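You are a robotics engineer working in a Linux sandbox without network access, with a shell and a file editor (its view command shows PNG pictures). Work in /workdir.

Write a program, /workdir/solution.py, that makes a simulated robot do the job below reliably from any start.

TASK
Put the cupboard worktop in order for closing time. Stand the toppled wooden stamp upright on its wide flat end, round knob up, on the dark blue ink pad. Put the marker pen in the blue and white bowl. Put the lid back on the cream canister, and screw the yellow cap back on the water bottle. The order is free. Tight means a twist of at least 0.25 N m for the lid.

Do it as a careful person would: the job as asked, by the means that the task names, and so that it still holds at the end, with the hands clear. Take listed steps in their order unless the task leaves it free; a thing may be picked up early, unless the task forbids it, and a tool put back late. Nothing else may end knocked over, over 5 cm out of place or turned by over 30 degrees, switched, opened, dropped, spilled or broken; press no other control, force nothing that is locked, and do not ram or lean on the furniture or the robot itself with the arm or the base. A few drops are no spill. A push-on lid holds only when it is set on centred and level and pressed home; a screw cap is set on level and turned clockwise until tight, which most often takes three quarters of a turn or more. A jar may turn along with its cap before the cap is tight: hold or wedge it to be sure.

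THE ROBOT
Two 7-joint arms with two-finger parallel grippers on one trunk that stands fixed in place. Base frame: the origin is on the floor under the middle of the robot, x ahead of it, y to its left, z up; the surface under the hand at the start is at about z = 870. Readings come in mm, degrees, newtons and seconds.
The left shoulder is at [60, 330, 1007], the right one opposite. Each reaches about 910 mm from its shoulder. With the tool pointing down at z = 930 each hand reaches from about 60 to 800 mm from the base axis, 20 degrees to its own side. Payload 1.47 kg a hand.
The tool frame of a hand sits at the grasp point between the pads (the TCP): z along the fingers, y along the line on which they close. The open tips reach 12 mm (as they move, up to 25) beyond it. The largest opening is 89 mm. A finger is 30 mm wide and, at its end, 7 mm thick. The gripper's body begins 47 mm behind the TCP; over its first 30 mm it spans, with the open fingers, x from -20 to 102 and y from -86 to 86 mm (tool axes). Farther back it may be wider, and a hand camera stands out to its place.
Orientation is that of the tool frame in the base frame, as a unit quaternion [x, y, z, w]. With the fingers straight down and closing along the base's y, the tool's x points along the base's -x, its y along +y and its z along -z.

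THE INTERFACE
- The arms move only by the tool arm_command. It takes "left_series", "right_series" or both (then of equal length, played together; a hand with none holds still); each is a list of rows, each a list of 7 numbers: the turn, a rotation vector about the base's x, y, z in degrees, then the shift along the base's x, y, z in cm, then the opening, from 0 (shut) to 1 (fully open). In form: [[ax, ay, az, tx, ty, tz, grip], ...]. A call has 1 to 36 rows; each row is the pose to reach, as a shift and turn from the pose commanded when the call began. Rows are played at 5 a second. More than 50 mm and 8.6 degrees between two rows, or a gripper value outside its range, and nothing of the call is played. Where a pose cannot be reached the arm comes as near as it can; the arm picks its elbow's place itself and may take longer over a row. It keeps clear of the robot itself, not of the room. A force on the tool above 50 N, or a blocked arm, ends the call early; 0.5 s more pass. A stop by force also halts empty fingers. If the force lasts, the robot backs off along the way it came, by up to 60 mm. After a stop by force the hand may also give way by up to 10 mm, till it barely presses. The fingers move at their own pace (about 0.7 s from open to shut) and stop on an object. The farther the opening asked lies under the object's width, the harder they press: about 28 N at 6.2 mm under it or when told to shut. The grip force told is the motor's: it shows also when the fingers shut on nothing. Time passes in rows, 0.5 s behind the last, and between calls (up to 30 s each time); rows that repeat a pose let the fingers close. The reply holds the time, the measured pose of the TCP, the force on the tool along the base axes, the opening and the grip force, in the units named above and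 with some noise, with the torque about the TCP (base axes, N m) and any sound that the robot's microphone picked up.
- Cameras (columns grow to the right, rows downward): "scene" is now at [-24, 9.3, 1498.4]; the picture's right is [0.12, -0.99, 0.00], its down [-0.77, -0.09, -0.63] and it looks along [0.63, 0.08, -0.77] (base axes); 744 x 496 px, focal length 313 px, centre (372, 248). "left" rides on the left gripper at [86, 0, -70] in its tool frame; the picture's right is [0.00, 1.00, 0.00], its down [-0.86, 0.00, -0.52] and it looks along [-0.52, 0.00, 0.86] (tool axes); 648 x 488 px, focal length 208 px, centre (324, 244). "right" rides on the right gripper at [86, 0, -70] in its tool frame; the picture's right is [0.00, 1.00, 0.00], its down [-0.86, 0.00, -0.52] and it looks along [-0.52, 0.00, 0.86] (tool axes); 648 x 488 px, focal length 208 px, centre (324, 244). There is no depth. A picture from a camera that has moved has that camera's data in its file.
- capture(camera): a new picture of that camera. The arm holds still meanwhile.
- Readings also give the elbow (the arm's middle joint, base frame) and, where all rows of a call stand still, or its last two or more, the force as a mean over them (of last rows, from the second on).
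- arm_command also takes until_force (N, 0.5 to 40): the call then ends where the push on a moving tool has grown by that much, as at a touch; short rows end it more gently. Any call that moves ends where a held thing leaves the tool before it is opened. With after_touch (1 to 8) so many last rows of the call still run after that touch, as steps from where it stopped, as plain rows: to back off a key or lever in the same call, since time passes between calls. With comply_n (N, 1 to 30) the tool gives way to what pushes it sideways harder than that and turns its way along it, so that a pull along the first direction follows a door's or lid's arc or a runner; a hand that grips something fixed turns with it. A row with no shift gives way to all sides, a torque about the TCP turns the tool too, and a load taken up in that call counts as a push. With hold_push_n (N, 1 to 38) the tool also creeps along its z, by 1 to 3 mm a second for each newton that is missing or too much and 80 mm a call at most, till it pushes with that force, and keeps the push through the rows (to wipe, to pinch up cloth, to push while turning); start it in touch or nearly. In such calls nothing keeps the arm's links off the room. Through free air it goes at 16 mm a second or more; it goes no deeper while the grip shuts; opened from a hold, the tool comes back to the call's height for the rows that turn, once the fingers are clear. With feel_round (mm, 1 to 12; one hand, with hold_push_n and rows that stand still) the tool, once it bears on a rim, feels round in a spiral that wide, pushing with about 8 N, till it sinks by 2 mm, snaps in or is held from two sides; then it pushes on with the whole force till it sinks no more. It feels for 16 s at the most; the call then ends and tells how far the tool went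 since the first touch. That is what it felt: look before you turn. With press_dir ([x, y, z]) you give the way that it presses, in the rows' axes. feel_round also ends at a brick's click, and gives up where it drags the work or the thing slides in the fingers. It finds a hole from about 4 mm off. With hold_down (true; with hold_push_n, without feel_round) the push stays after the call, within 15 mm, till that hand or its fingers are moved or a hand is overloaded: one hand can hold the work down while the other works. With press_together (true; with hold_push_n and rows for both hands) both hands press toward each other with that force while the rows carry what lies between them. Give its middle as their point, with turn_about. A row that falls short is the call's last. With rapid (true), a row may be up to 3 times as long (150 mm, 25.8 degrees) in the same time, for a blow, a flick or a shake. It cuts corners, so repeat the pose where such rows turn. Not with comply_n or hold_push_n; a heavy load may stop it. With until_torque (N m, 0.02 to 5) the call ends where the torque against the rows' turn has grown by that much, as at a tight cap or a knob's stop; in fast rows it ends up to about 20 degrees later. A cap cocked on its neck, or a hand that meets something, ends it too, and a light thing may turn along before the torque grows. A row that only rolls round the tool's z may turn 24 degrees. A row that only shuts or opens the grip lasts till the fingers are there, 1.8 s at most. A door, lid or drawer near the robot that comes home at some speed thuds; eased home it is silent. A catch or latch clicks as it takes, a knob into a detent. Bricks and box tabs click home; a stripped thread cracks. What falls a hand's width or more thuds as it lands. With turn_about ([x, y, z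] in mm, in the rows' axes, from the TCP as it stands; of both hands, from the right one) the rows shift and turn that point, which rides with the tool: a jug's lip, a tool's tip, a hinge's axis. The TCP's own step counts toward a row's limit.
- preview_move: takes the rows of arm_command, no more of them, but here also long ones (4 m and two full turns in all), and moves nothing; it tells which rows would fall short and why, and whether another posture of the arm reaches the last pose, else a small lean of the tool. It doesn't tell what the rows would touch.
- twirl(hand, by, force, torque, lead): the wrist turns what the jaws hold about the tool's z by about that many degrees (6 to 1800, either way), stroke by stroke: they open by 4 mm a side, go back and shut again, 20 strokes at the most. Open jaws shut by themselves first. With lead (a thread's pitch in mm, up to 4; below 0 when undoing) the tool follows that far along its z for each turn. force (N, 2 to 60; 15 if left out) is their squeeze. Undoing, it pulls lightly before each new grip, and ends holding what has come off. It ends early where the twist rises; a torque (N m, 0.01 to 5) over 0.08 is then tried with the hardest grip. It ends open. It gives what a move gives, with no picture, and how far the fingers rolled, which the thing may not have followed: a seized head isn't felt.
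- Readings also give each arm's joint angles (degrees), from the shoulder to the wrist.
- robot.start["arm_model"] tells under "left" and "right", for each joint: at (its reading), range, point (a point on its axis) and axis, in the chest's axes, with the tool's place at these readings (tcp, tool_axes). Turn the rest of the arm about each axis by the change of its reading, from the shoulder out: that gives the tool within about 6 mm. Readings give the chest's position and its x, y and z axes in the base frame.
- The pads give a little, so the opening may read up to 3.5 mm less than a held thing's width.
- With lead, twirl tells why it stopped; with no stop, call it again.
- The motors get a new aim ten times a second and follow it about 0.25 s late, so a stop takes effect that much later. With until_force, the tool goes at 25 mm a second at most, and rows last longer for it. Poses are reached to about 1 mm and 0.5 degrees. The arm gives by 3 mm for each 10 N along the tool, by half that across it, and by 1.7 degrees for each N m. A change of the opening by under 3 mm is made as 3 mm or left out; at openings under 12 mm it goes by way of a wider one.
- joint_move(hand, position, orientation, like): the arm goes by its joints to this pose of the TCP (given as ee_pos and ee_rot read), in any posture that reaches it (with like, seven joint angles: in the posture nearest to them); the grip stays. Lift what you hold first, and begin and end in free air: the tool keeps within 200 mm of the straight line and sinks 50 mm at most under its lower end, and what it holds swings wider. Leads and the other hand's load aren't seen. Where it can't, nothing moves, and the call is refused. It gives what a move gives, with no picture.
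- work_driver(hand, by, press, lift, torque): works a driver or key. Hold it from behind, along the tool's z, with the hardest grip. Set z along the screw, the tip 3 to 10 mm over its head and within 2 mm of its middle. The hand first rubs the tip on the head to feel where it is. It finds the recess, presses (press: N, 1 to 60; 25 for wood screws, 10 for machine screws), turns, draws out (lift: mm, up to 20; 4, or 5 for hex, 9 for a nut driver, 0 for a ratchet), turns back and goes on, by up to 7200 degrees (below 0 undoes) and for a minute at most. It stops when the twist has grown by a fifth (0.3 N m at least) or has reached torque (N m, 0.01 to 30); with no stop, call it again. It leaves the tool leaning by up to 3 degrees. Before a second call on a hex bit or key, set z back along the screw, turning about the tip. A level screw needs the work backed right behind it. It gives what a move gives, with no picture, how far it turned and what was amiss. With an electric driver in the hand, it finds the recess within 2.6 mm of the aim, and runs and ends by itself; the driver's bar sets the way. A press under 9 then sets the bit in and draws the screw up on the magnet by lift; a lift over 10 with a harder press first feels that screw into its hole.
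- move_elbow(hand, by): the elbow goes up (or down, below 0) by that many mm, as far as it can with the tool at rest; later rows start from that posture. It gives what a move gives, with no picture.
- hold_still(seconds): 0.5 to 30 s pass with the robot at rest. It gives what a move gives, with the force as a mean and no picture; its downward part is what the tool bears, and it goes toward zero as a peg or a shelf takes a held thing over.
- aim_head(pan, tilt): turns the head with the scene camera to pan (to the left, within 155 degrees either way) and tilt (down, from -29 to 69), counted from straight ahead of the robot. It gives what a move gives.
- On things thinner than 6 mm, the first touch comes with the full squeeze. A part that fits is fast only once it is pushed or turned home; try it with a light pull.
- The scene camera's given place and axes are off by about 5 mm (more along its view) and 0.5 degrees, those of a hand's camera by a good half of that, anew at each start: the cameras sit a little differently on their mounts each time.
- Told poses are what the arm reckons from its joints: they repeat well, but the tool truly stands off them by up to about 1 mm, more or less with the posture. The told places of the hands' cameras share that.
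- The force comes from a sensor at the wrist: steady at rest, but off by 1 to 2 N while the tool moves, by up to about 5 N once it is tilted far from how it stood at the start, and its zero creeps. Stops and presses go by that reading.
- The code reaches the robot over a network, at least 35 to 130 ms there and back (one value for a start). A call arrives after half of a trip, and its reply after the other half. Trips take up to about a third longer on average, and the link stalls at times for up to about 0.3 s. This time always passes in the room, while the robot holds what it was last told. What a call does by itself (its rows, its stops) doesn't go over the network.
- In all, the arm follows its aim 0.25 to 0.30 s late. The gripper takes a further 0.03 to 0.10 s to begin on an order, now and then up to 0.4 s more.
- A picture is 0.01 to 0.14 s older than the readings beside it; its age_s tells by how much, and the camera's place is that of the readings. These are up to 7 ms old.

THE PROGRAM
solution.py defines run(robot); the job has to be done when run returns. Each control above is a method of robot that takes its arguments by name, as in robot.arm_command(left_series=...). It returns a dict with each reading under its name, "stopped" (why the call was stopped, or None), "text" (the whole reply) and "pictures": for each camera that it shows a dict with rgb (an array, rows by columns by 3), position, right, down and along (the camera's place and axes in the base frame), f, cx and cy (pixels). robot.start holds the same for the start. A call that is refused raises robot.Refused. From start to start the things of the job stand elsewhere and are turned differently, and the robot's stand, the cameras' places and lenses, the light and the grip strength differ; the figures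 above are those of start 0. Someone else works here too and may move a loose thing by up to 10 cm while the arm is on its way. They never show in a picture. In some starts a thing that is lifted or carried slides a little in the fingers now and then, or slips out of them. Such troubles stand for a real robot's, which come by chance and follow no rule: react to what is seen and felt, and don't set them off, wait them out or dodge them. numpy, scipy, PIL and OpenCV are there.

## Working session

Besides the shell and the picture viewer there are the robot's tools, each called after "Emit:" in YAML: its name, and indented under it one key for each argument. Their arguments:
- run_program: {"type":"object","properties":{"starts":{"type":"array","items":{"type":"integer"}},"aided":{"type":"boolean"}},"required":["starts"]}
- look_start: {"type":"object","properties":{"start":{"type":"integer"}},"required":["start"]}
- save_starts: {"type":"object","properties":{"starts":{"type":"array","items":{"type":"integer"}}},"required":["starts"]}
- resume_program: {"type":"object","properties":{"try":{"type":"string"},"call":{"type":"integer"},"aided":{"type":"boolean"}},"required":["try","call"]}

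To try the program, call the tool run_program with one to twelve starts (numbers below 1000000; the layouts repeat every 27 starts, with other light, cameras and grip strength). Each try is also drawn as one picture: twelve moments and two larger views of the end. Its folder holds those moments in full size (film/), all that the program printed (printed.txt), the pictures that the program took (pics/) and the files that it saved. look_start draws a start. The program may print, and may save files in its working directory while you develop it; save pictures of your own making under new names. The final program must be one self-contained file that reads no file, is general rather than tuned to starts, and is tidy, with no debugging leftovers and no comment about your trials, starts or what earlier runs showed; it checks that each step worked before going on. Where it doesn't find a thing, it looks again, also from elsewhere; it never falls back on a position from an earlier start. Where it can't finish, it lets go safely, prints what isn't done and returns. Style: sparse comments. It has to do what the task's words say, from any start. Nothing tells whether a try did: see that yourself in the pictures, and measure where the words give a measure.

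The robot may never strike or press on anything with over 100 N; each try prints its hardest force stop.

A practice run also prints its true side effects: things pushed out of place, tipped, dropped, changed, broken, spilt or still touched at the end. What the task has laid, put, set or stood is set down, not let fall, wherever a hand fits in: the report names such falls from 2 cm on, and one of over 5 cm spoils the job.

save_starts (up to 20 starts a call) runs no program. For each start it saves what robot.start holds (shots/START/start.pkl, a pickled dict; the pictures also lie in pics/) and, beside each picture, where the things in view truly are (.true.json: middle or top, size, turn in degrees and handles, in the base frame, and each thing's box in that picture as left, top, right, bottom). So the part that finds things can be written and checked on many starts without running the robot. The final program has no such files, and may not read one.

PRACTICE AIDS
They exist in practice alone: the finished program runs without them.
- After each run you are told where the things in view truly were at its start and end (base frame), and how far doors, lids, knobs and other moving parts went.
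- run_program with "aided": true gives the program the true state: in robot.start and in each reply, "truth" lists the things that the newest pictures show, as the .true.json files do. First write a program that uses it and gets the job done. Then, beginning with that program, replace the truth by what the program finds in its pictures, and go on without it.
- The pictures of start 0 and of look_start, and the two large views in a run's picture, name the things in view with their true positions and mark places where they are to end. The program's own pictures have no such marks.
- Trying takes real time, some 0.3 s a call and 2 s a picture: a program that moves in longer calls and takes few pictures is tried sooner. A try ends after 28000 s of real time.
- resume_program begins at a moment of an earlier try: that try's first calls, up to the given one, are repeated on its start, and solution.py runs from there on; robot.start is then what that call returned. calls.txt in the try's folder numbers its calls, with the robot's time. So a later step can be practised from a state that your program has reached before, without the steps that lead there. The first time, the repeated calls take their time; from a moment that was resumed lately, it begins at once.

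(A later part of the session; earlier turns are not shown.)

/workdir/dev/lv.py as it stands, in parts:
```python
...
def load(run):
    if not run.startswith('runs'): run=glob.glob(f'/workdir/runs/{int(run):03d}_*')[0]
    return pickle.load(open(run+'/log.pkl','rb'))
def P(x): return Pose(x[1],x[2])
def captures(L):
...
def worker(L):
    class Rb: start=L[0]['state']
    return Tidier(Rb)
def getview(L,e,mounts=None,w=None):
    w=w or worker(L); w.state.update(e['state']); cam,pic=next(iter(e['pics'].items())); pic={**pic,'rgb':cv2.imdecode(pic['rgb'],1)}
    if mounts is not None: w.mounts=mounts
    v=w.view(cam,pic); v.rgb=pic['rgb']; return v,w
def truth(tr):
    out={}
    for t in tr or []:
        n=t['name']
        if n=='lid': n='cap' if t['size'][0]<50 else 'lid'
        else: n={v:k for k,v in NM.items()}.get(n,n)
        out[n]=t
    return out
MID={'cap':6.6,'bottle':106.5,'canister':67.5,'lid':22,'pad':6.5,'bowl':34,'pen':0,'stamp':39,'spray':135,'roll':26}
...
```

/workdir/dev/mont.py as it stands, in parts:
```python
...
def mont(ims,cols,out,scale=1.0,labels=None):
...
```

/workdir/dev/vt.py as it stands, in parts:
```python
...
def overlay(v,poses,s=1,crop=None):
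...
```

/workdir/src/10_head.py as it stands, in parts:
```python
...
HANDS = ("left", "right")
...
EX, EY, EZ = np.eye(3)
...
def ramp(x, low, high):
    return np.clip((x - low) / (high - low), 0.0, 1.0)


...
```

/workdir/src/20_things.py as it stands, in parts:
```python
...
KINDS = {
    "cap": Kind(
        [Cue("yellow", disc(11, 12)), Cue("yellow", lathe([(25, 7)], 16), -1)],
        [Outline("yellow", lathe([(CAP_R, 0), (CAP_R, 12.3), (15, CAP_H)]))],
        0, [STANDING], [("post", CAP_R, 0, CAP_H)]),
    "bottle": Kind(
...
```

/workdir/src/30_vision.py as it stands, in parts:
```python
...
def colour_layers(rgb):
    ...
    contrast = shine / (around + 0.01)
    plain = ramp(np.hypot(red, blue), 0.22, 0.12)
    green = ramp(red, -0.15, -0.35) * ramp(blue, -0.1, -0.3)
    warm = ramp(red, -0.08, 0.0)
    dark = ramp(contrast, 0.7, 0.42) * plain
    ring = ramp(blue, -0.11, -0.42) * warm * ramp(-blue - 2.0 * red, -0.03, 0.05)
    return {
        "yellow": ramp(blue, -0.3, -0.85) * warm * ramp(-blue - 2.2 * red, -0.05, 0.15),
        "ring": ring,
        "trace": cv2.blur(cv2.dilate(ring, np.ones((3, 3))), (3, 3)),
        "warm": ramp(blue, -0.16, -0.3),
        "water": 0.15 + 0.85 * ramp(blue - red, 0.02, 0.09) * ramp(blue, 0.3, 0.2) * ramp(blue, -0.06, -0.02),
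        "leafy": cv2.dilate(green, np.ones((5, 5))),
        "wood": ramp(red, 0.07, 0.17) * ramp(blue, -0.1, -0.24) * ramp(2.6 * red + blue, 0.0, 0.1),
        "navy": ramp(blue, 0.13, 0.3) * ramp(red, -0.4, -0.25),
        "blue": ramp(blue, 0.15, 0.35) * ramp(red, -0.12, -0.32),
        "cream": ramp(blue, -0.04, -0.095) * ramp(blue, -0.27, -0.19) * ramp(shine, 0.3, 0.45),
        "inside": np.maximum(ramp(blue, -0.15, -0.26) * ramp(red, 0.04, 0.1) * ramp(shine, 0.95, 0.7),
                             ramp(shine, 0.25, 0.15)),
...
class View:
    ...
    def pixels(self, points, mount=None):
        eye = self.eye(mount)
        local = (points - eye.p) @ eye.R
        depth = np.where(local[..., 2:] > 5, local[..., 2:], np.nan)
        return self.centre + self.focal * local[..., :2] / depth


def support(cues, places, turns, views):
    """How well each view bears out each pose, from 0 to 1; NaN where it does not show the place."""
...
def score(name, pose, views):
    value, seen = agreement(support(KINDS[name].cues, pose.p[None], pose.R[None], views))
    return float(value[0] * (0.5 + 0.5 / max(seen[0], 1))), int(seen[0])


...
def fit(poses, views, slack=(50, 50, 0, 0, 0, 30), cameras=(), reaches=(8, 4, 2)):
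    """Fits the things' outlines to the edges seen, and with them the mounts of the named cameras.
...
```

Emit:
run_program:
  starts: [0,5,8,21]
  aided: true

```text
start 0: the program ran to its end; ended at 208 s after 119 calls; force stops 0; side effects: none; picture: runs/008_start0/film.png
truly, at the start (base frame, mm): rubber stamp middle [319.0, 265.0, 886.0], turned 100.0 degrees; ink pad middle [305.0, 153.0, 876.0], turned -38.0 degrees; water bottle middle [404.0, 1.0, 976.0], turned 59.0 degrees; canister middle [277.0, -162.0, 937.0], turned -107.0 degrees; marker pen middle [448.0, -368.0, 879.0], turned 174.0 degrees; cereal bowl middle [704.0, -239.0, 904.0], turned -23.0 degrees; spray bottle trigger middle [588.0, 157.0, 1095.0], turned to -0.0 degrees (shut 0.0, open 20.0); spray bottle middle [588.0, 121.0, 1005.0], turned -90.0 degrees; roll of bin bags middle [444.0, 280.0, 896.0], turned 90.0 degrees; lid middle [268.0, -50.0, 876.0], turned 90.0 degrees; lid middle [488.0, -250.0, 892.0], turned 90.0 degrees; sev crumb middle [296.0, 294.0, 872.0], turned 157.0 degrees; sev crumb middle [264.0, 294.0, 872.0], turned 168.0 degrees; sev crumb middle [293.0, 320.0, 872.0], turned 149.0 degrees; sev crumb middle [269.0, 318.0, 872.0], turned 180.0 degrees; sev crumb middle [298.0, 342.0, 872.0], turned -117.0 degrees
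truly, at the end (base frame, mm): rubber stamp middle [319.0, 265.0, 886.0], turned 100.0 degrees; ink pad middle [305.0, 153.0, 876.0], turned -38.0 degrees; water bottle middle [404.0, 1.0, 976.0], turned 59.0 degrees; canister middle [277.0, -162.0, 937.0], turned -107.0 degrees; marker pen middle [448.0, -368.0, 879.0], turned 174.0 degrees; cereal bowl middle [704.0, -239.0, 904.0], turned -23.0 degrees; spray bottle trigger middle [588.0, 157.0, 1095.0], turned to -0.0 degrees (shut 0.0, open 20.0); roll of bin bags middle [444.0, 280.0, 896.0], turned 90.0 degrees; lid middle [488.0, -250.0, 892.0], turned 90.0 degrees; microfibre cloth middle [399.0, 571.0, 873.0], its own corners [[573.0, 411.0, 873.0], [558.0, 734.0, 873.0], [235.0, 725.0, 874.0], [250.0, 402.0, 873.0]], 100% lying open
truly, parts that move: spray bottle trigger turns from 0 (shut) to 20 (open) degrees: -0 at the start, -0 to -0 on the way, -0 at the end; right store cupboard door turns from 0 (shut) to 108 (open) degrees: 0 at the start, 0 to 0 on the way, 0 at the end

start 5: the program ran to its end; ended at 60 s after 32 calls; force stops 0; side effects: none; picture: runs/008_start5/film.png
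truly, at the start (base frame, mm): rubber stamp middle [369.0, 315.0, 886.0], turned 100.0 degrees; ink pad middle [359.0, 210.0, 876.0], turned 96.0 degrees; water bottle middle [520.0, 66.0, 976.0], turned -118.0 degrees; canister middle [427.0, -253.0, 937.0], turned 131.0 degrees; marker pen middle [274.0, -32.0, 879.0], turned -73.0 degrees; cereal bowl middle [696.0, 52.0, 904.0], turned 121.0 degrees; spray bottle trigger middle [670.0, 271.0, 1095.0], turned to -0.0 degrees (shut 0.0, open 20.0); lid middle [350.0, 64.0, 876.0], turned 90.0 degrees; roll of bin bags middle [494.0, 330.0, 896.0], turned 90.0 degrees; sev crumb middle [319.0, 368.0, 872.0], turned 180.0 degrees; sev crumb middle [343.0, 370.0, 872.0], turned 149.0 degrees; spray bottle middle [670.0, 235.0, 1005.0], turned -90.0 degrees; sev crumb middle [316.0, 417.0, 872.0], turned 147.0 degrees; lid middle [570.0, -136.0, 892.0], turned 90.0 degrees
truly, at the end (base frame, mm): rubber stamp middle [369.0, 315.0, 886.0], turned 100.0 degrees; ink pad middle [359.0, 210.0, 876.0], turned 96.0 degrees; water bottle middle [520.0, 66.0, 976.0], turned -118.0 degrees; canister middle [427.0, -253.0, 937.0], turned 131.0 degrees; marker pen middle [274.0, -32.0, 879.0], turned -73.0 degrees; cereal bowl middle [696.0, 52.0, 904.0], turned 121.0 degrees; lid middle [570.0, -136.0, 892.0], turned 90.0 degrees; lid middle [350.0, 64.0, 876.0], turned 90.0 degrees; spray bottle trigger middle [670.0, 271.0, 1095.0], turned to -0.0 degrees (shut 0.0, open 20.0); spray bottle middle [670.0, 235.0, 1005.0], turned -90.0 degrees; roll of bin bags middle [494.0, 330.0, 896.0], turned 90.0 degrees; microfibre cloth middle [449.0, 621.0, 873.0], its own corners [[623.0, 461.0, 873.0], [608.0, 784.0, 873.0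], [285.0, 775.0, 874.0], [300.0, 452.0, 873.0]], 100% lying open
truly, parts that move: spray bottle trigger turns from 0 (shut) to 20 (open) degrees: -0 at the start, -0 to -0 on the way, -0 at the end
Traceback (most recent call last):
  File "solution.py", line 1382, in run
    _real_run(robot)
    ~~~~~~~~~^^^^^^^
  File "solution.py", line 1398, in _real_run
    views('right','pen',(90,),(180,270,90),0)
    ~~~~~^^^^^^^^^^^^^^^^^^^^^^^^^^^^^^^^^^^^
  File "solution.py", line 1394, in views
    try: w.go(h,Task([(abs(k)/5,k) for k in (0,20,-20,40,-40)],route,SPAN)); w.look(h)
         ~~~~^^^^^^^^^^^^^^^^^^^^^^^^^^^^^^^^^^^^^^^^^^^^^^^^^^^^^^^^^^^^^^
  File "solution.py", line 1033, in go
    way = self.plan(hand, task)
  File "solution.py", line 1011, in plan
    return plan(hand, self.arms[hand], self.room(hand), task, self.joints(hand))
  File "solution.py", line 700, in plan
    listed, best = shortlist(arm, room, task), None
                   ~~~~~~~~~^^^^^^^^^^^^^^^^^
  File "solution.py", line 679, in shortlist
    routes = [task.route(key) for _, key in task.options]
              ~~~~~~~~~~^^^^^
  File "solution.py", line 1393, in route
    R=pointing_down(yaw+k); return [Pose(at_height(w.at[name].p,TOP+zs[i%len(zs)])-aside*R[:,0],R)]
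                                                   ~~~~^^^^^^
KeyError: 'pen'

start 8: the program ran to its end; ended at 223 s after 119 calls; force stops 0; side effects: none; picture: runs/008_start8/film.png
truly, at the start (base frame, mm): rubber stamp middle [423.0, 263.0, 886.0], turned 105.0 degrees; ink pad middle [396.0, 200.0, 876.0], turned 6.0 degrees; water bottle middle [387.0, 53.0, 976.0], turned -58.0 degrees; canister middle [426.0, -306.0, 937.0], turned -148.0 degrees; marker pen middle [447.0, -113.0, 879.0], turned -90.0 degrees; cereal bowl middle [644.0, -27.0, 904.0], turned -92.0 degrees; spray bottle trigger middle [674.0, 157.0, 1095.0], turned to -0.0 degrees (shut 0.0, open 20.0); lid middle [354.0, -50.0, 876.0], turned 90.0 degrees; spray bottle middle [674.0, 121.0, 1005.0], turned -90.0 degrees; roll of bin bags middle [544.0, 280.0, 896.0], turned 90.0 degrees; lid middle [574.0, -250.0, 892.0], turned 90.0 degrees
truly, at the end (base frame, mm): rubber stamp middle [423.0, 263.0, 886.0], turned 105.0 degrees; ink pad middle [396.0, 200.0, 876.0], turned 6.0 degrees; water bottle middle [387.0, 53.0, 976.0], turned -58.0 degrees; canister middle [426.0, -306.0, 937.0], turned -148.0 degrees; marker pen middle [447.0, -113.0, 879.0], turned -90.0 degrees; cereal bowl middle [644.0, -27.0, 904.0], turned -92.0 degrees; spray bottle trigger middle [674.0, 157.0, 1095.0], turned to -0.0 degrees (shut 0.0, open 20.0); roll of bin bags middle [544.0, 280.0, 896.0], turned 90.0 degrees; microfibre cloth middle [499.0, 571.0, 873.0], its own corners [[673.0, 410.0, 873.0], [658.0, 734.0, 873.0], [335.0, 725.0, 874.0], [350.0, 402.0, 873.0]], 100% lying open; lid middle [574.0, -250.0, 892.0], turned 90.0 degrees
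truly, parts that move: spray bottle trigger turns from 0 (shut) to 20 (open) degrees: -0 at the start, -0 to -0 on the way, -0 at the end; right store cupboard door turns from 0 (shut) to 108 (open) degrees: 0 at the start, 0 to 0 on the way, 0 at the end

start 21: the program ran to its end; ended at 186 s after 101 calls; force stops 0; side effects: none; picture: runs/008_start21/film.png
truly, at the start (base frame, mm): rubber stamp middle [369.0, 315.0, 886.0], turned 100.0 degrees; ink pad middle [286.0, 231.0, 876.0], turned 106.0 degrees; water bottle middle [408.0, 165.0, 976.0], turned 63.0 degrees; canister middle [320.0, -251.0, 937.0], turned -176.0 degrees; marker pen middle [373.0, -75.0, 879.0], turned -97.0 degrees; cereal bowl middle [708.0, -59.0, 904.0], turned 139.0 degrees; spray bottle trigger middle [632.0, 207.0, 1095.0], turned to -0.0 degrees (shut 0.0, open 20.0); lid middle [532.0, -200.0, 892.0], turned 90.0 degrees; lid middle [312.0, 0.0, 876.0], turned 90.0 degrees
truly, at the end (base frame, mm): rubber stamp middle [369.0, 315.0, 886.0], turned 100.0 degrees; ink pad middle [286.0, 231.0, 876.0], turned 106.0 degrees; water bottle middle [408.0, 165.0, 976.0], turned 63.0 degrees; canister middle [320.0, -251.0, 937.0], turned -176.0 degrees; marker pen middle [373.0, -75.0, 879.0], turned -97.0 degrees; cereal bowl middle [708.0, -59.0, 904.0], turned 139.0 degrees; spray bottle trigger middle [632.0, 207.0, 1095.0], turned to -0.0 degrees (shut 0.0, open 20.0); roll of bin bags middle [494.0, 330.0, 896.0], turned 90.0 degrees; microfibre cloth middle [449.0, 621.0, 873.0], its own corners [[623.0, 461.0, 873.0], [608.0, 784.0, 873.0], [285.0, 775.0, 874.0], [300.0, 452.0, 873.0]], 100% lying open; spray bottle middle [632.0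, 171.0, 1005.0], turned -90.0 degrees
truly, parts that move: spray bottle trigger turns from 0 (shut) to 20 (open) degrees: -0 at the start, -0 to -0 on the way, -0 at the end; right store cupboard door turns from 0 (shut) to 108 (open) degrees: 0 at the start, 0 to 0 on the way, 0 at the end
bottle 90 no free way for the right arm
```

```bash
cd /workdir && for s in 0 5 8 21; do python3 dev/lv.py runs/008_start$s t | grep -A11 -m1 "canister \["; done; python3 dev/lv.py runs/008_start5 r 7 8 9
```

```text
       canister [ 277.1 -161.   937.5] err [0.1 1.  0.5]
       bowl [ 705.1 -236.3  904. ] err [1.1 2.7 0. ]
       lid [ 487.5 -247.6  892. ] err [-0.5  2.4  0. ]
       pad [303.9 157.3 876.5] err [-1.1  4.3  0.5]
       roll [438. 283. 896.] err [-6.  3.  0.]
       spray [ 575.  120. 1005.] err [-13.  -1.   0.]
       cap [268.  -47.7 876.6] err [-0.   2.3  0.6]
       bottle [406.3   3.9 976.5] err [2.3 2.9 0.5]
       stamp [319.5 270.2 886. ] err [0.5 5.2 0. ]
       pen [ 447.  -367.1  879. ] err [-1.   0.9  0. ]
       {'scene': [-1.99, -0.99, -0.18, -0.05, -0.33, 0.04], 'left': [1.32, -3.52, 6.25, 0.14, 0.07, -0.05], 'right': [0.36, 0.75, 1.63, -0.04, 0.03, 0.02]}
 10 t  24.8 [cpu 5] arm_com r [236.7, -160.6, 1270.3] F[0.3, 0.0, -0.2] op88.7   
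       canister [ 427.  -252.3  937.5] err [0.  0.7 0.5]
       lid [ 567.4 -136.9  892. ] err [-2.6 -0.9  0. ]
       pad [360.4 209.6 876.5] err [ 1.4 -0.4  0.5]
       roll [488.  325.5 896. ] err [-6.  -4.5  0. ]
       spray [ 656.  232. 1005.] err [-14.  -3.   0.]
       cap [351.2  63.2 876.6] err [ 1.2 -0.8  0.6]
       bottle [517.9  66.7 976.5] err [-2.1  0.7  0.5]
       stamp [372.1 314.  886. ] err [ 3.1 -1.   0. ]
       bowl [697.3  50.1 904. ] err [ 1.3 -1.9  0. ]
       {'scene': [-0.81, -1.34, -0.97, 0.57, -0.08, 0.02], 'left': [-2.0, -1.96, 1.52, 0.08, -0.17, -0.2], 'right': [0.28, -2.21, 7.14, 0.12, 0.01, 0.06]}
  9 t  24.5 [cpu 5] arm_com r [387.2, -252.0, 1269.8] F[0.0, 0.0, -0.1] op88.7   
 10 t  27.0 arm_com r [386.6, -252.3, 1070.0] F[0.0, 0.1, 0.2] op88.7   
       canister [ 426.8 -302.9  937.5] err [0.8 3.1 0.5]
       bowl [645.1 -29.1 904. ] err [ 1.1 -2.1  0. ]
       lid [ 572.7 -249.4  892. ] err [-1.3  0.6  0. ]
       pad [397.5 199.9 876.5] err [ 1.5 -0.1  0.5]
       roll [540.  272.5 896. ] err [-4.  -7.5  0. ]
       spray [ 673.  110. 1005.] err [ -1. -11.   0.]
       cap [355.6 -49.3 876.6] err [1.6 0.7 0.6]
       bottle [388.5  54.  976.5] err [1.5 1.  0.5]
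       stamp [425.5 263.  886. ] err [ 2.5 -0.   0. ]
       pen [ 448.5 -115.6  879. ] err [ 1.5 -2.6  0. ]
       {'scene': [-0.17, 1.51, -0.35, -0.02, -0.04, 0.04], 'left': [0.31, 0.21, -0.31, -0.04, -0.05, -0.17], 'right': [-0.52, -0.88, 4.25, 0.08, -0.02, 0.08]}
  9 t  24.6 [cpu 6] arm_com r [386.9, -302.7, 1269.4] F[-0.1, -0.2, 0.1] op88.7   
       canister [ 321.4 -248.4  937.5] err [1.4 2.6 0.5]
       bowl [708.3 -54.3 904. ] err [0.3 4.7 0. ]
       lid [ 531.6 -196.9  892. ] err [-0.4  3.1  0. ]
       pad [285.  230.1 876.5] err [-1.  -0.9  0.5]
       spray [ 622.5  167.5 1005. ] err [-9.5 -3.5  0. ]
       cap [313.3   0.2 876.6] err [1.3 0.2 0.6]
       bottle [406.6 160.2 976.5] err [-1.4 -4.8  0.5]
       stamp [370.3 314.7 886. ] err [ 1.3 -0.3  0. ]
       pen [372.9 -75.7 879. ] err [-0.1 -0.7  0. ]
       {'scene': [0.94, -0.27, -5.18, 0.09, 0.46, 0.14], 'left': [1.62, 1.32, 2.14, -0.01, 0.07, -0.02], 'right': [0.29, 1.24, -0.32, -0.03, 0.05, 0.06]}
  9 t  23.9 [cpu 5] arm_com r [281.1, -248.3, 1269.5] F[0.5, -0.1, 0.1] op88.8   
 10 t  26.3 arm_com r [281.5, -248.5, 1069.9] F[0.2, 0.0, 0.3] op88.8   
```

View /tmp/m.png

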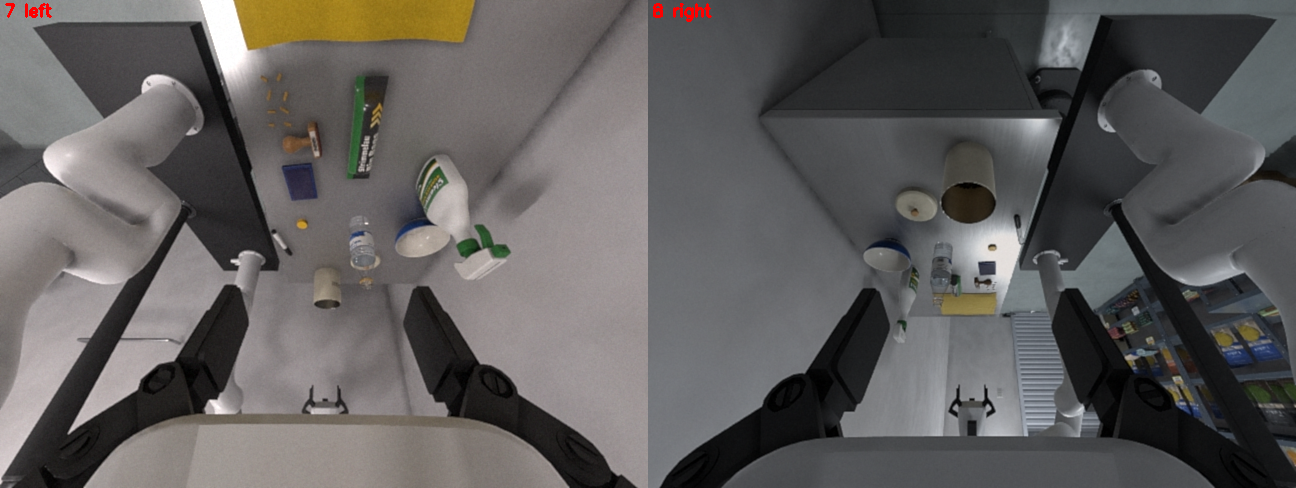

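```bash
cd /workdir && cat > dev/cu.py <<'E'
from lv import *
def closeups(run,name,maxd=260):
    L=load(run); out=[]; caps=captures(L); w=worker(L); w.calibrated=set(HANDS)
    T={}
    for e in L:
        if e['kind']=='call': T.update(truth(e['reply'].get('truth')))
    for n,e,nxt in caps:
        cam=next(iter(e['pics']))
        if cam=='scene' or name not in nxt['at']: continue
        pose=P(nxt['at'][name]); c=pose(KINDS[name].outlines[0].points.mean(0))
        if np.linalg.norm(np.array(e['pics'][cam]['position'])-c)>maxd: continue
        v,_=getview(L,e,nxt['mounts'],w); uv=v.pixels(c)
        if not (80<uv[0]<570 and 30<uv[1]<330): continue
        out.append((n,v,pose,T.get(name),c,w.tool(cam)))
    return out
if __name__=='__main__':
    ims=[];tags=[]
    for run in sys.argv[2:]:
      for name in sys.argv[1].split(','):
        for n,v,pose,t,c,tool in closeups(run,name,200):
            p,q=fit({name:pose},[v],(30,30,4,6,6,30) if name=='stamp' else (30,30,0,0,0,30)); p=p[name]
            size={'cap':22,'bottle':26,'lid':70,'canister':70,'pen':85,'pad':75,'stamp':65,'bowl':100}[name]
            r=int(size*v.focal/((c-v.told.p)@v.told.R[:,2])); k=max(2,int(200/r))
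            ims.append(cv2.resize(overlay(v,{name:p},k,(c,r)),(380,380),interpolation=cv2.INTER_AREA)); 
            e=(p(EZ*MID[name])-t['centre']); tags.append(f"{n} q{q[name]:.2f} s{score(name,p,[v])[0]:.2f}")
            print(run[-3:],name,tags[-1],'err',e,'tool',e@tool.R,support(KINDS[name].cues,p.p[None],p.R[None],[v]).T)
    mont(ims[:16],4,'/tmp/m.png',1,tags)
E
python3 dev/cu.py bottle,cap runs/008_start0
```

```text
rt0 bottle 61 q0.48 s0.68 err [-1.7  0.7  0.5] tool [-1.7 -0.7 -0.5] [[0.5]]
rt0 bottle 64 q0.59 s0.86 err [-0.6 -0.8  0.5] tool [-0.8 -0.6 -0.5] [[0.7]]
rt0 bottle 67 q0.58 s0.64 err [-0.1  1.6  0.5] tool [-1.5 -0.5 -0.5] [[0.4]]
rt0 bottle 72 q0.56 s0.77 err [-1.1 -0.2  0.5] tool [-1.1  0.2 -0.5] [[0.6]]
rt0 bottle 75 q0.60 s0.87 err [-0.4 -0.4  0.5] tool [-0.4 -0.4 -0.5] [[0.8]]
rt0 bottle 78 q0.61 s0.70 err [-0.2  0.7  0.5] tool [-0.7  0.2 -0.5] [[0.5]]
rt0 bottle 114 q0.95 s0.45 err [ 0.3 -9.8  0.5] tool [0.5 0.9 9.8] [[0.2]]
rt0 bottle 116 q0.64 s0.61 err [-0.3 -3.6  0.5] tool [0.5 0.7 3.6] [[0.4]]
rt0 cap 47 q0.39 s0.70 err [-3.3  4.   0.6] tool [-5.1 -0.9 -0.6] [[0.5]]
rt0 cap 52 q0.34 s1.00 err [-0.6 -0.1  0.6] tool [-0.1 -0.6 -0.6] [[1.]]
rt0 cap 56 q0.43 s0.83 err [-2.3  3.4  0.6] tool [-4.1 -0.4 -0.6] [[0.7]]
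rt0 cap 81 q0.42 s0.71 err [-3.6  3.3  0.6] tool [-4.9 -0.2 -0.6] [[0.5]]
rt0 cap 86 q0.39 s1.00 err [-0.4  0.1  0.6] tool [ 0.1 -0.4 -0.6] [[1.]]
rt0 cap 91 q0.42 s1.00 err [-0.3  0.8  0.6] tool [-0.4  0.7 -0.6] [[1.]]
```

View /tmp/m.png

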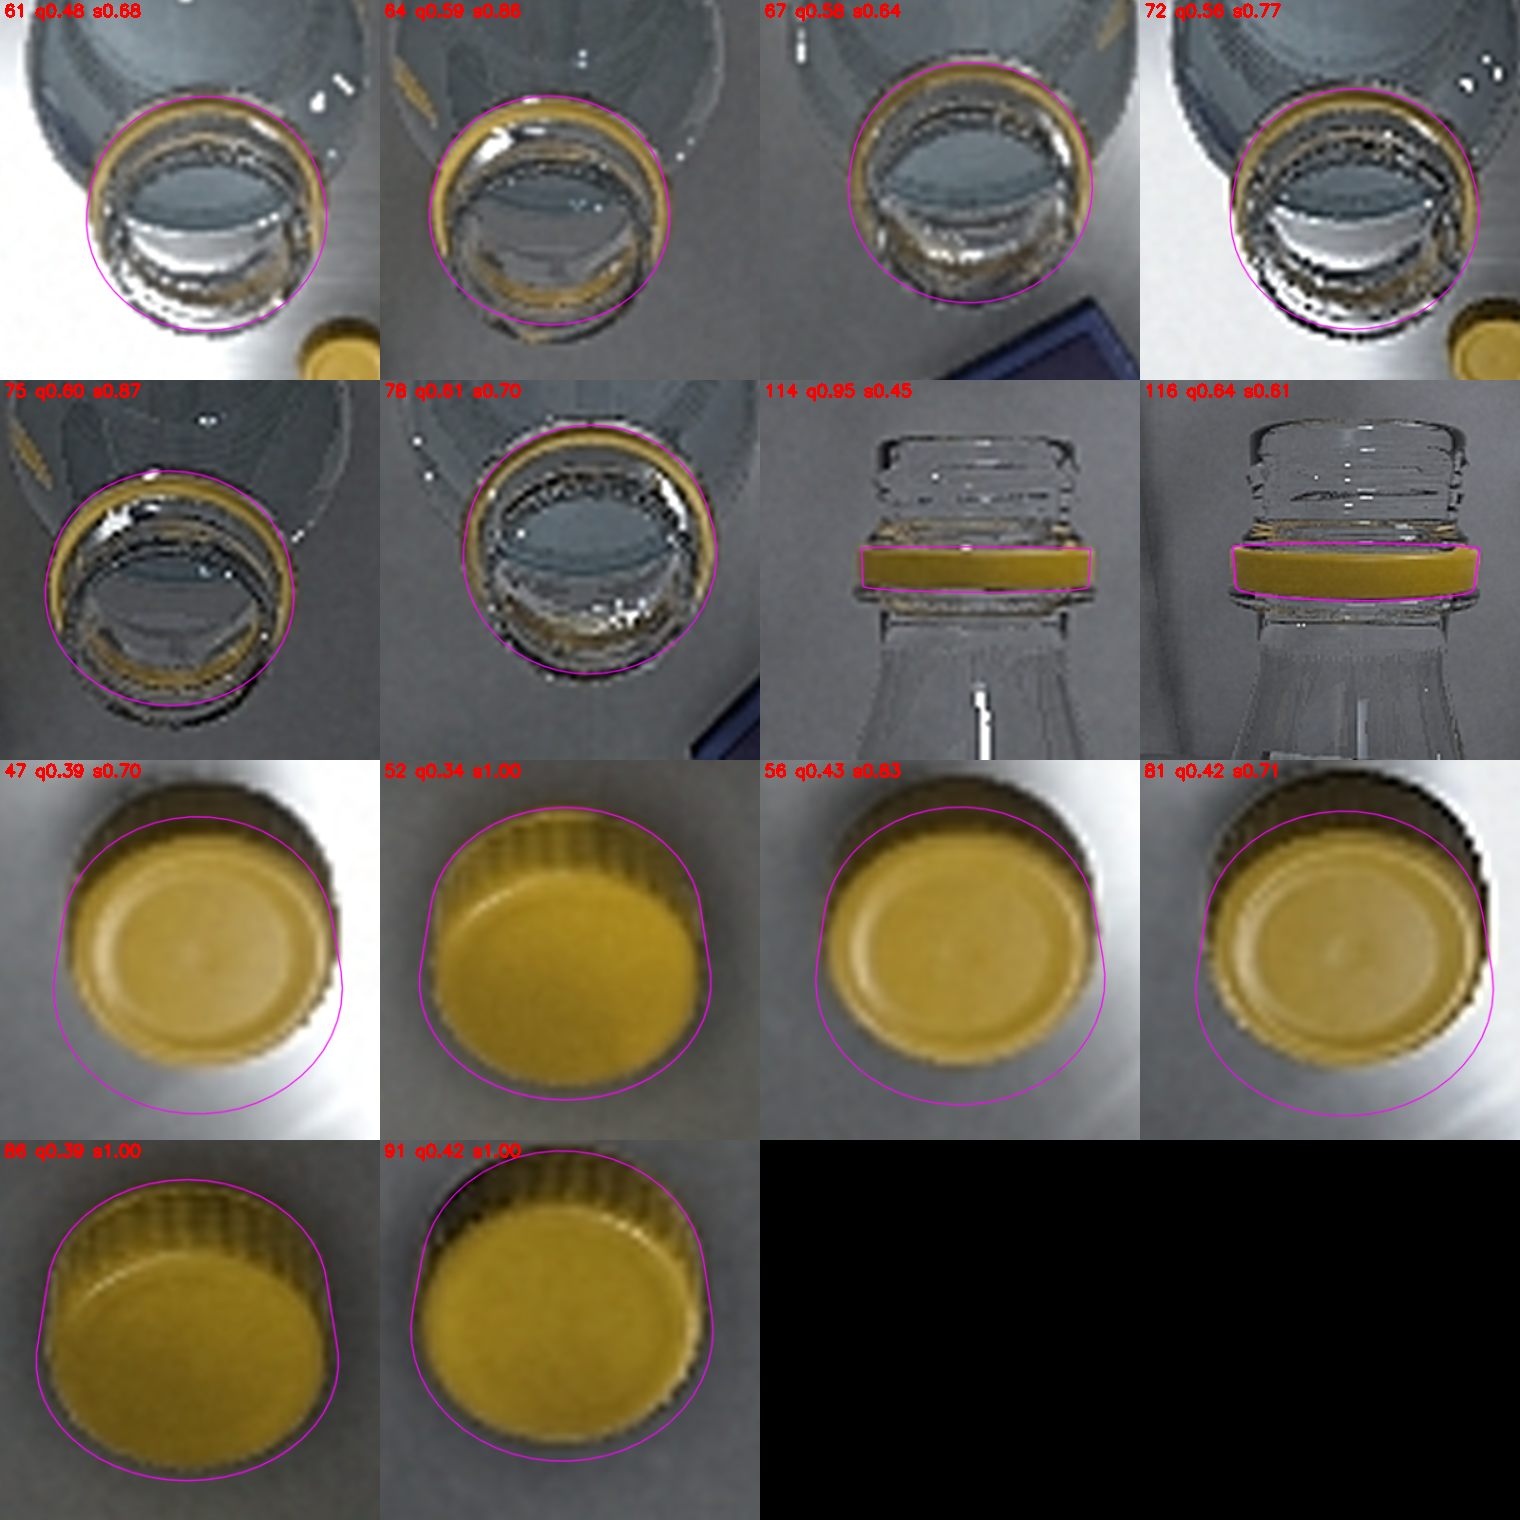

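```bash
cd /workdir && python3 dev/cu.py canister,lid,pen,stamp,pad runs/008_start8
```

```text
rt8 canister 11 q0.38 s0.88 err [-1.   0.3  0.5] tool [-1.  -0.3 -0.5] [[0.8]]
rt8 canister 14 q0.51 s1.00 err [-0.2 -0.9  0.5] tool [-0.9 -0.2 -0.5] [[1.]]
rt8 canister 17 q0.41 s0.95 err [-0.2  1.5  0.5] tool [-1.4 -0.3 -0.5] [[0.9]]
rt8 canister 20 q0.44 s1.00 err [-1.2  1.1  0.5] tool [-1.6  0.1 -0.5] [[1.]]
rt8 lid 23 q0.49 s0.98 err [-0.5  0.1  0. ] tool [-0.5 -0.1 -0. ] [[1.]]
rt8 lid 27 q0.56 s1.00 err [-0.6 -0.1  0. ] tool [-0.1 -0.6  0. ] [[1.]]
rt8 lid 31 q0.38 s0.98 err [-0.3  1.1  0. ] tool [-1.1  0.3  0. ] [[1.]]
rt8 lid 35 q0.41 s0.99 err [-0.7  1.4  0. ] tool [-1.5 -0.5  0. ] [[1.]]
rt8 pen 27 q0.42 s0.00 err [ 2.6 -1.1  0. ] tool [-1.1  2.6 -0. ] [[nan]]
rt8 pen 39 q0.30 s0.31 err [ 1. -1.  0.] tool [ 1.  1. -0.] [[0.1]]
rt8 pen 41 q0.55 s0.90 err [ 0.1 -5.   0. ] tool [-5.   0.1  0. ] [[0.8]]
rt8 pen 45 q0.58 s0.81 err [ 0.5 -0.1  0. ] tool [ 0.1 -0.5 -0. ] [[0.7]]
rt8 pen 58 q0.50 s0.68 err [-0.6  0.2  0. ] tool [-0.2  0.6  0. ] [[0.5]]
rt8 pen 90 q0.57 s0.71 err [-0.1  0.6  0. ] tool [-0.6  0.1  0. ] [[0.5]]
rt8 stamp 94 q0.68 s0.63 err [-3.3  2.8 -7.3] tool [-3.4 -2.8  7.3] [[0.4]]
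rt8 stamp 102 q0.23 s0.54 err [-1.4  0.3 -3.6] tool [-1.4 -0.3  3.6] [[0.3]]
rt8 stamp 106 q0.59 s0.62 err [-1.8 -4.5 -7.9] tool [-4.5 -1.7  7.9] [[0.4]]
rt8 stamp 110 q0.68 s0.65 err [-1.2  3.9 -4.7] tool [-3.9  1.2  4.7] [[0.4]]
rt8 pad 94 q0.46 s0.82 err [-2.2  0.7  0.5] tool [-2.2 -0.7 -0.5] [[0.7]]
rt8 pad 98 q0.51 s0.99 err [-0.8  1.9  0.5] tool [-2.1  0.1 -0.5] [[1.]]
rt8 pad 110 q0.49 s0.88 err [-0.6  2.   0.5] tool [-2.   0.6 -0.5] [[0.8]]
```

View /tmp/m.png

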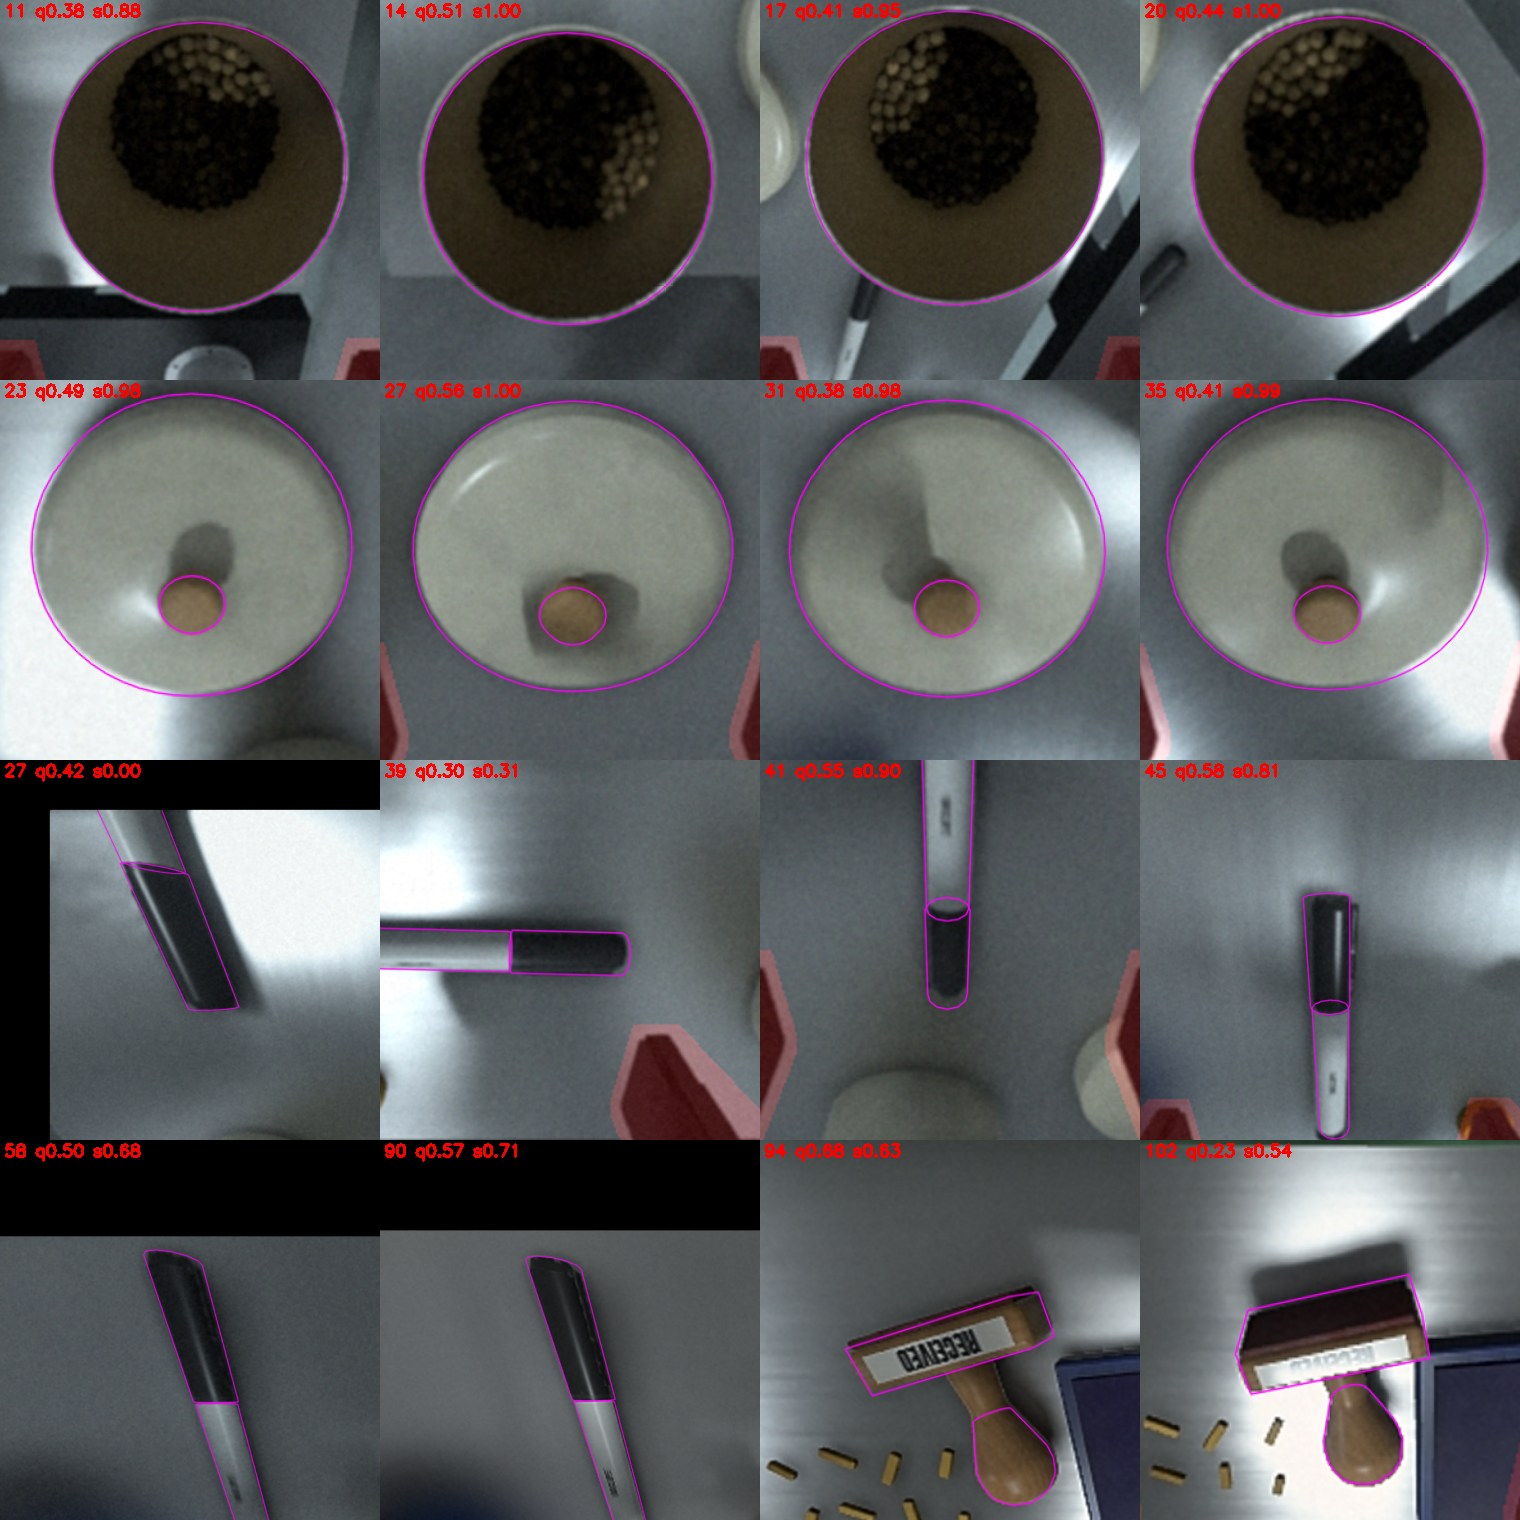

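```bash
cd /workdir && cat > dev/lay.py <<'E'
from cu import *
# lay.py name layer runs...
ims=[];tags=[]
name,layers=sys.argv[1],sys.argv[2].split(',')
for run in sys.argv[3:]:
    for n,v,pose,t,c,tool in closeups(run,name,200):
        size={'cap':26,'bottle':26,'lid':70,'canister':70,'pen':85,'pad':75,'stamp':65,'bowl':100}[name]
        r=int(size*v.focal/((c-v.told.p)@v.told.R[:,2])); u=v.pixels(c).astype(int)
        for im in [v.rgb]+[np.dstack([(v.layers[l].clip(0,1)*255).astype(np.uint8)]*3) for l in layers]:
            ims.append(cv2.resize(np.pad(im,((r,r),(r,r),(0,0)))[u[1]:u[1]+2*r,u[0]:u[0]+2*r],(190,190),interpolation=cv2.INTER_CUBIC))
mont(ims[:48],8//(1+len(layers))*(1+len(layers)),'/tmp/m.png',1)
E
python3 - <<'E'
s=open('/workdir/src/30_vision.py').read()
s=s.replace('''        "ring": ring,
''','''        "ring": ring,
        "amber": ramp(blue, -0.14, -0.5) * warm,
''')
open('/workdir/src/30_vision.py','w').write(s)
E
python3 dev/lay.py cap yellow,amber,ring runs/008_start0 runs/008_start8 runs/008_start21
```

```text
(no output)
```

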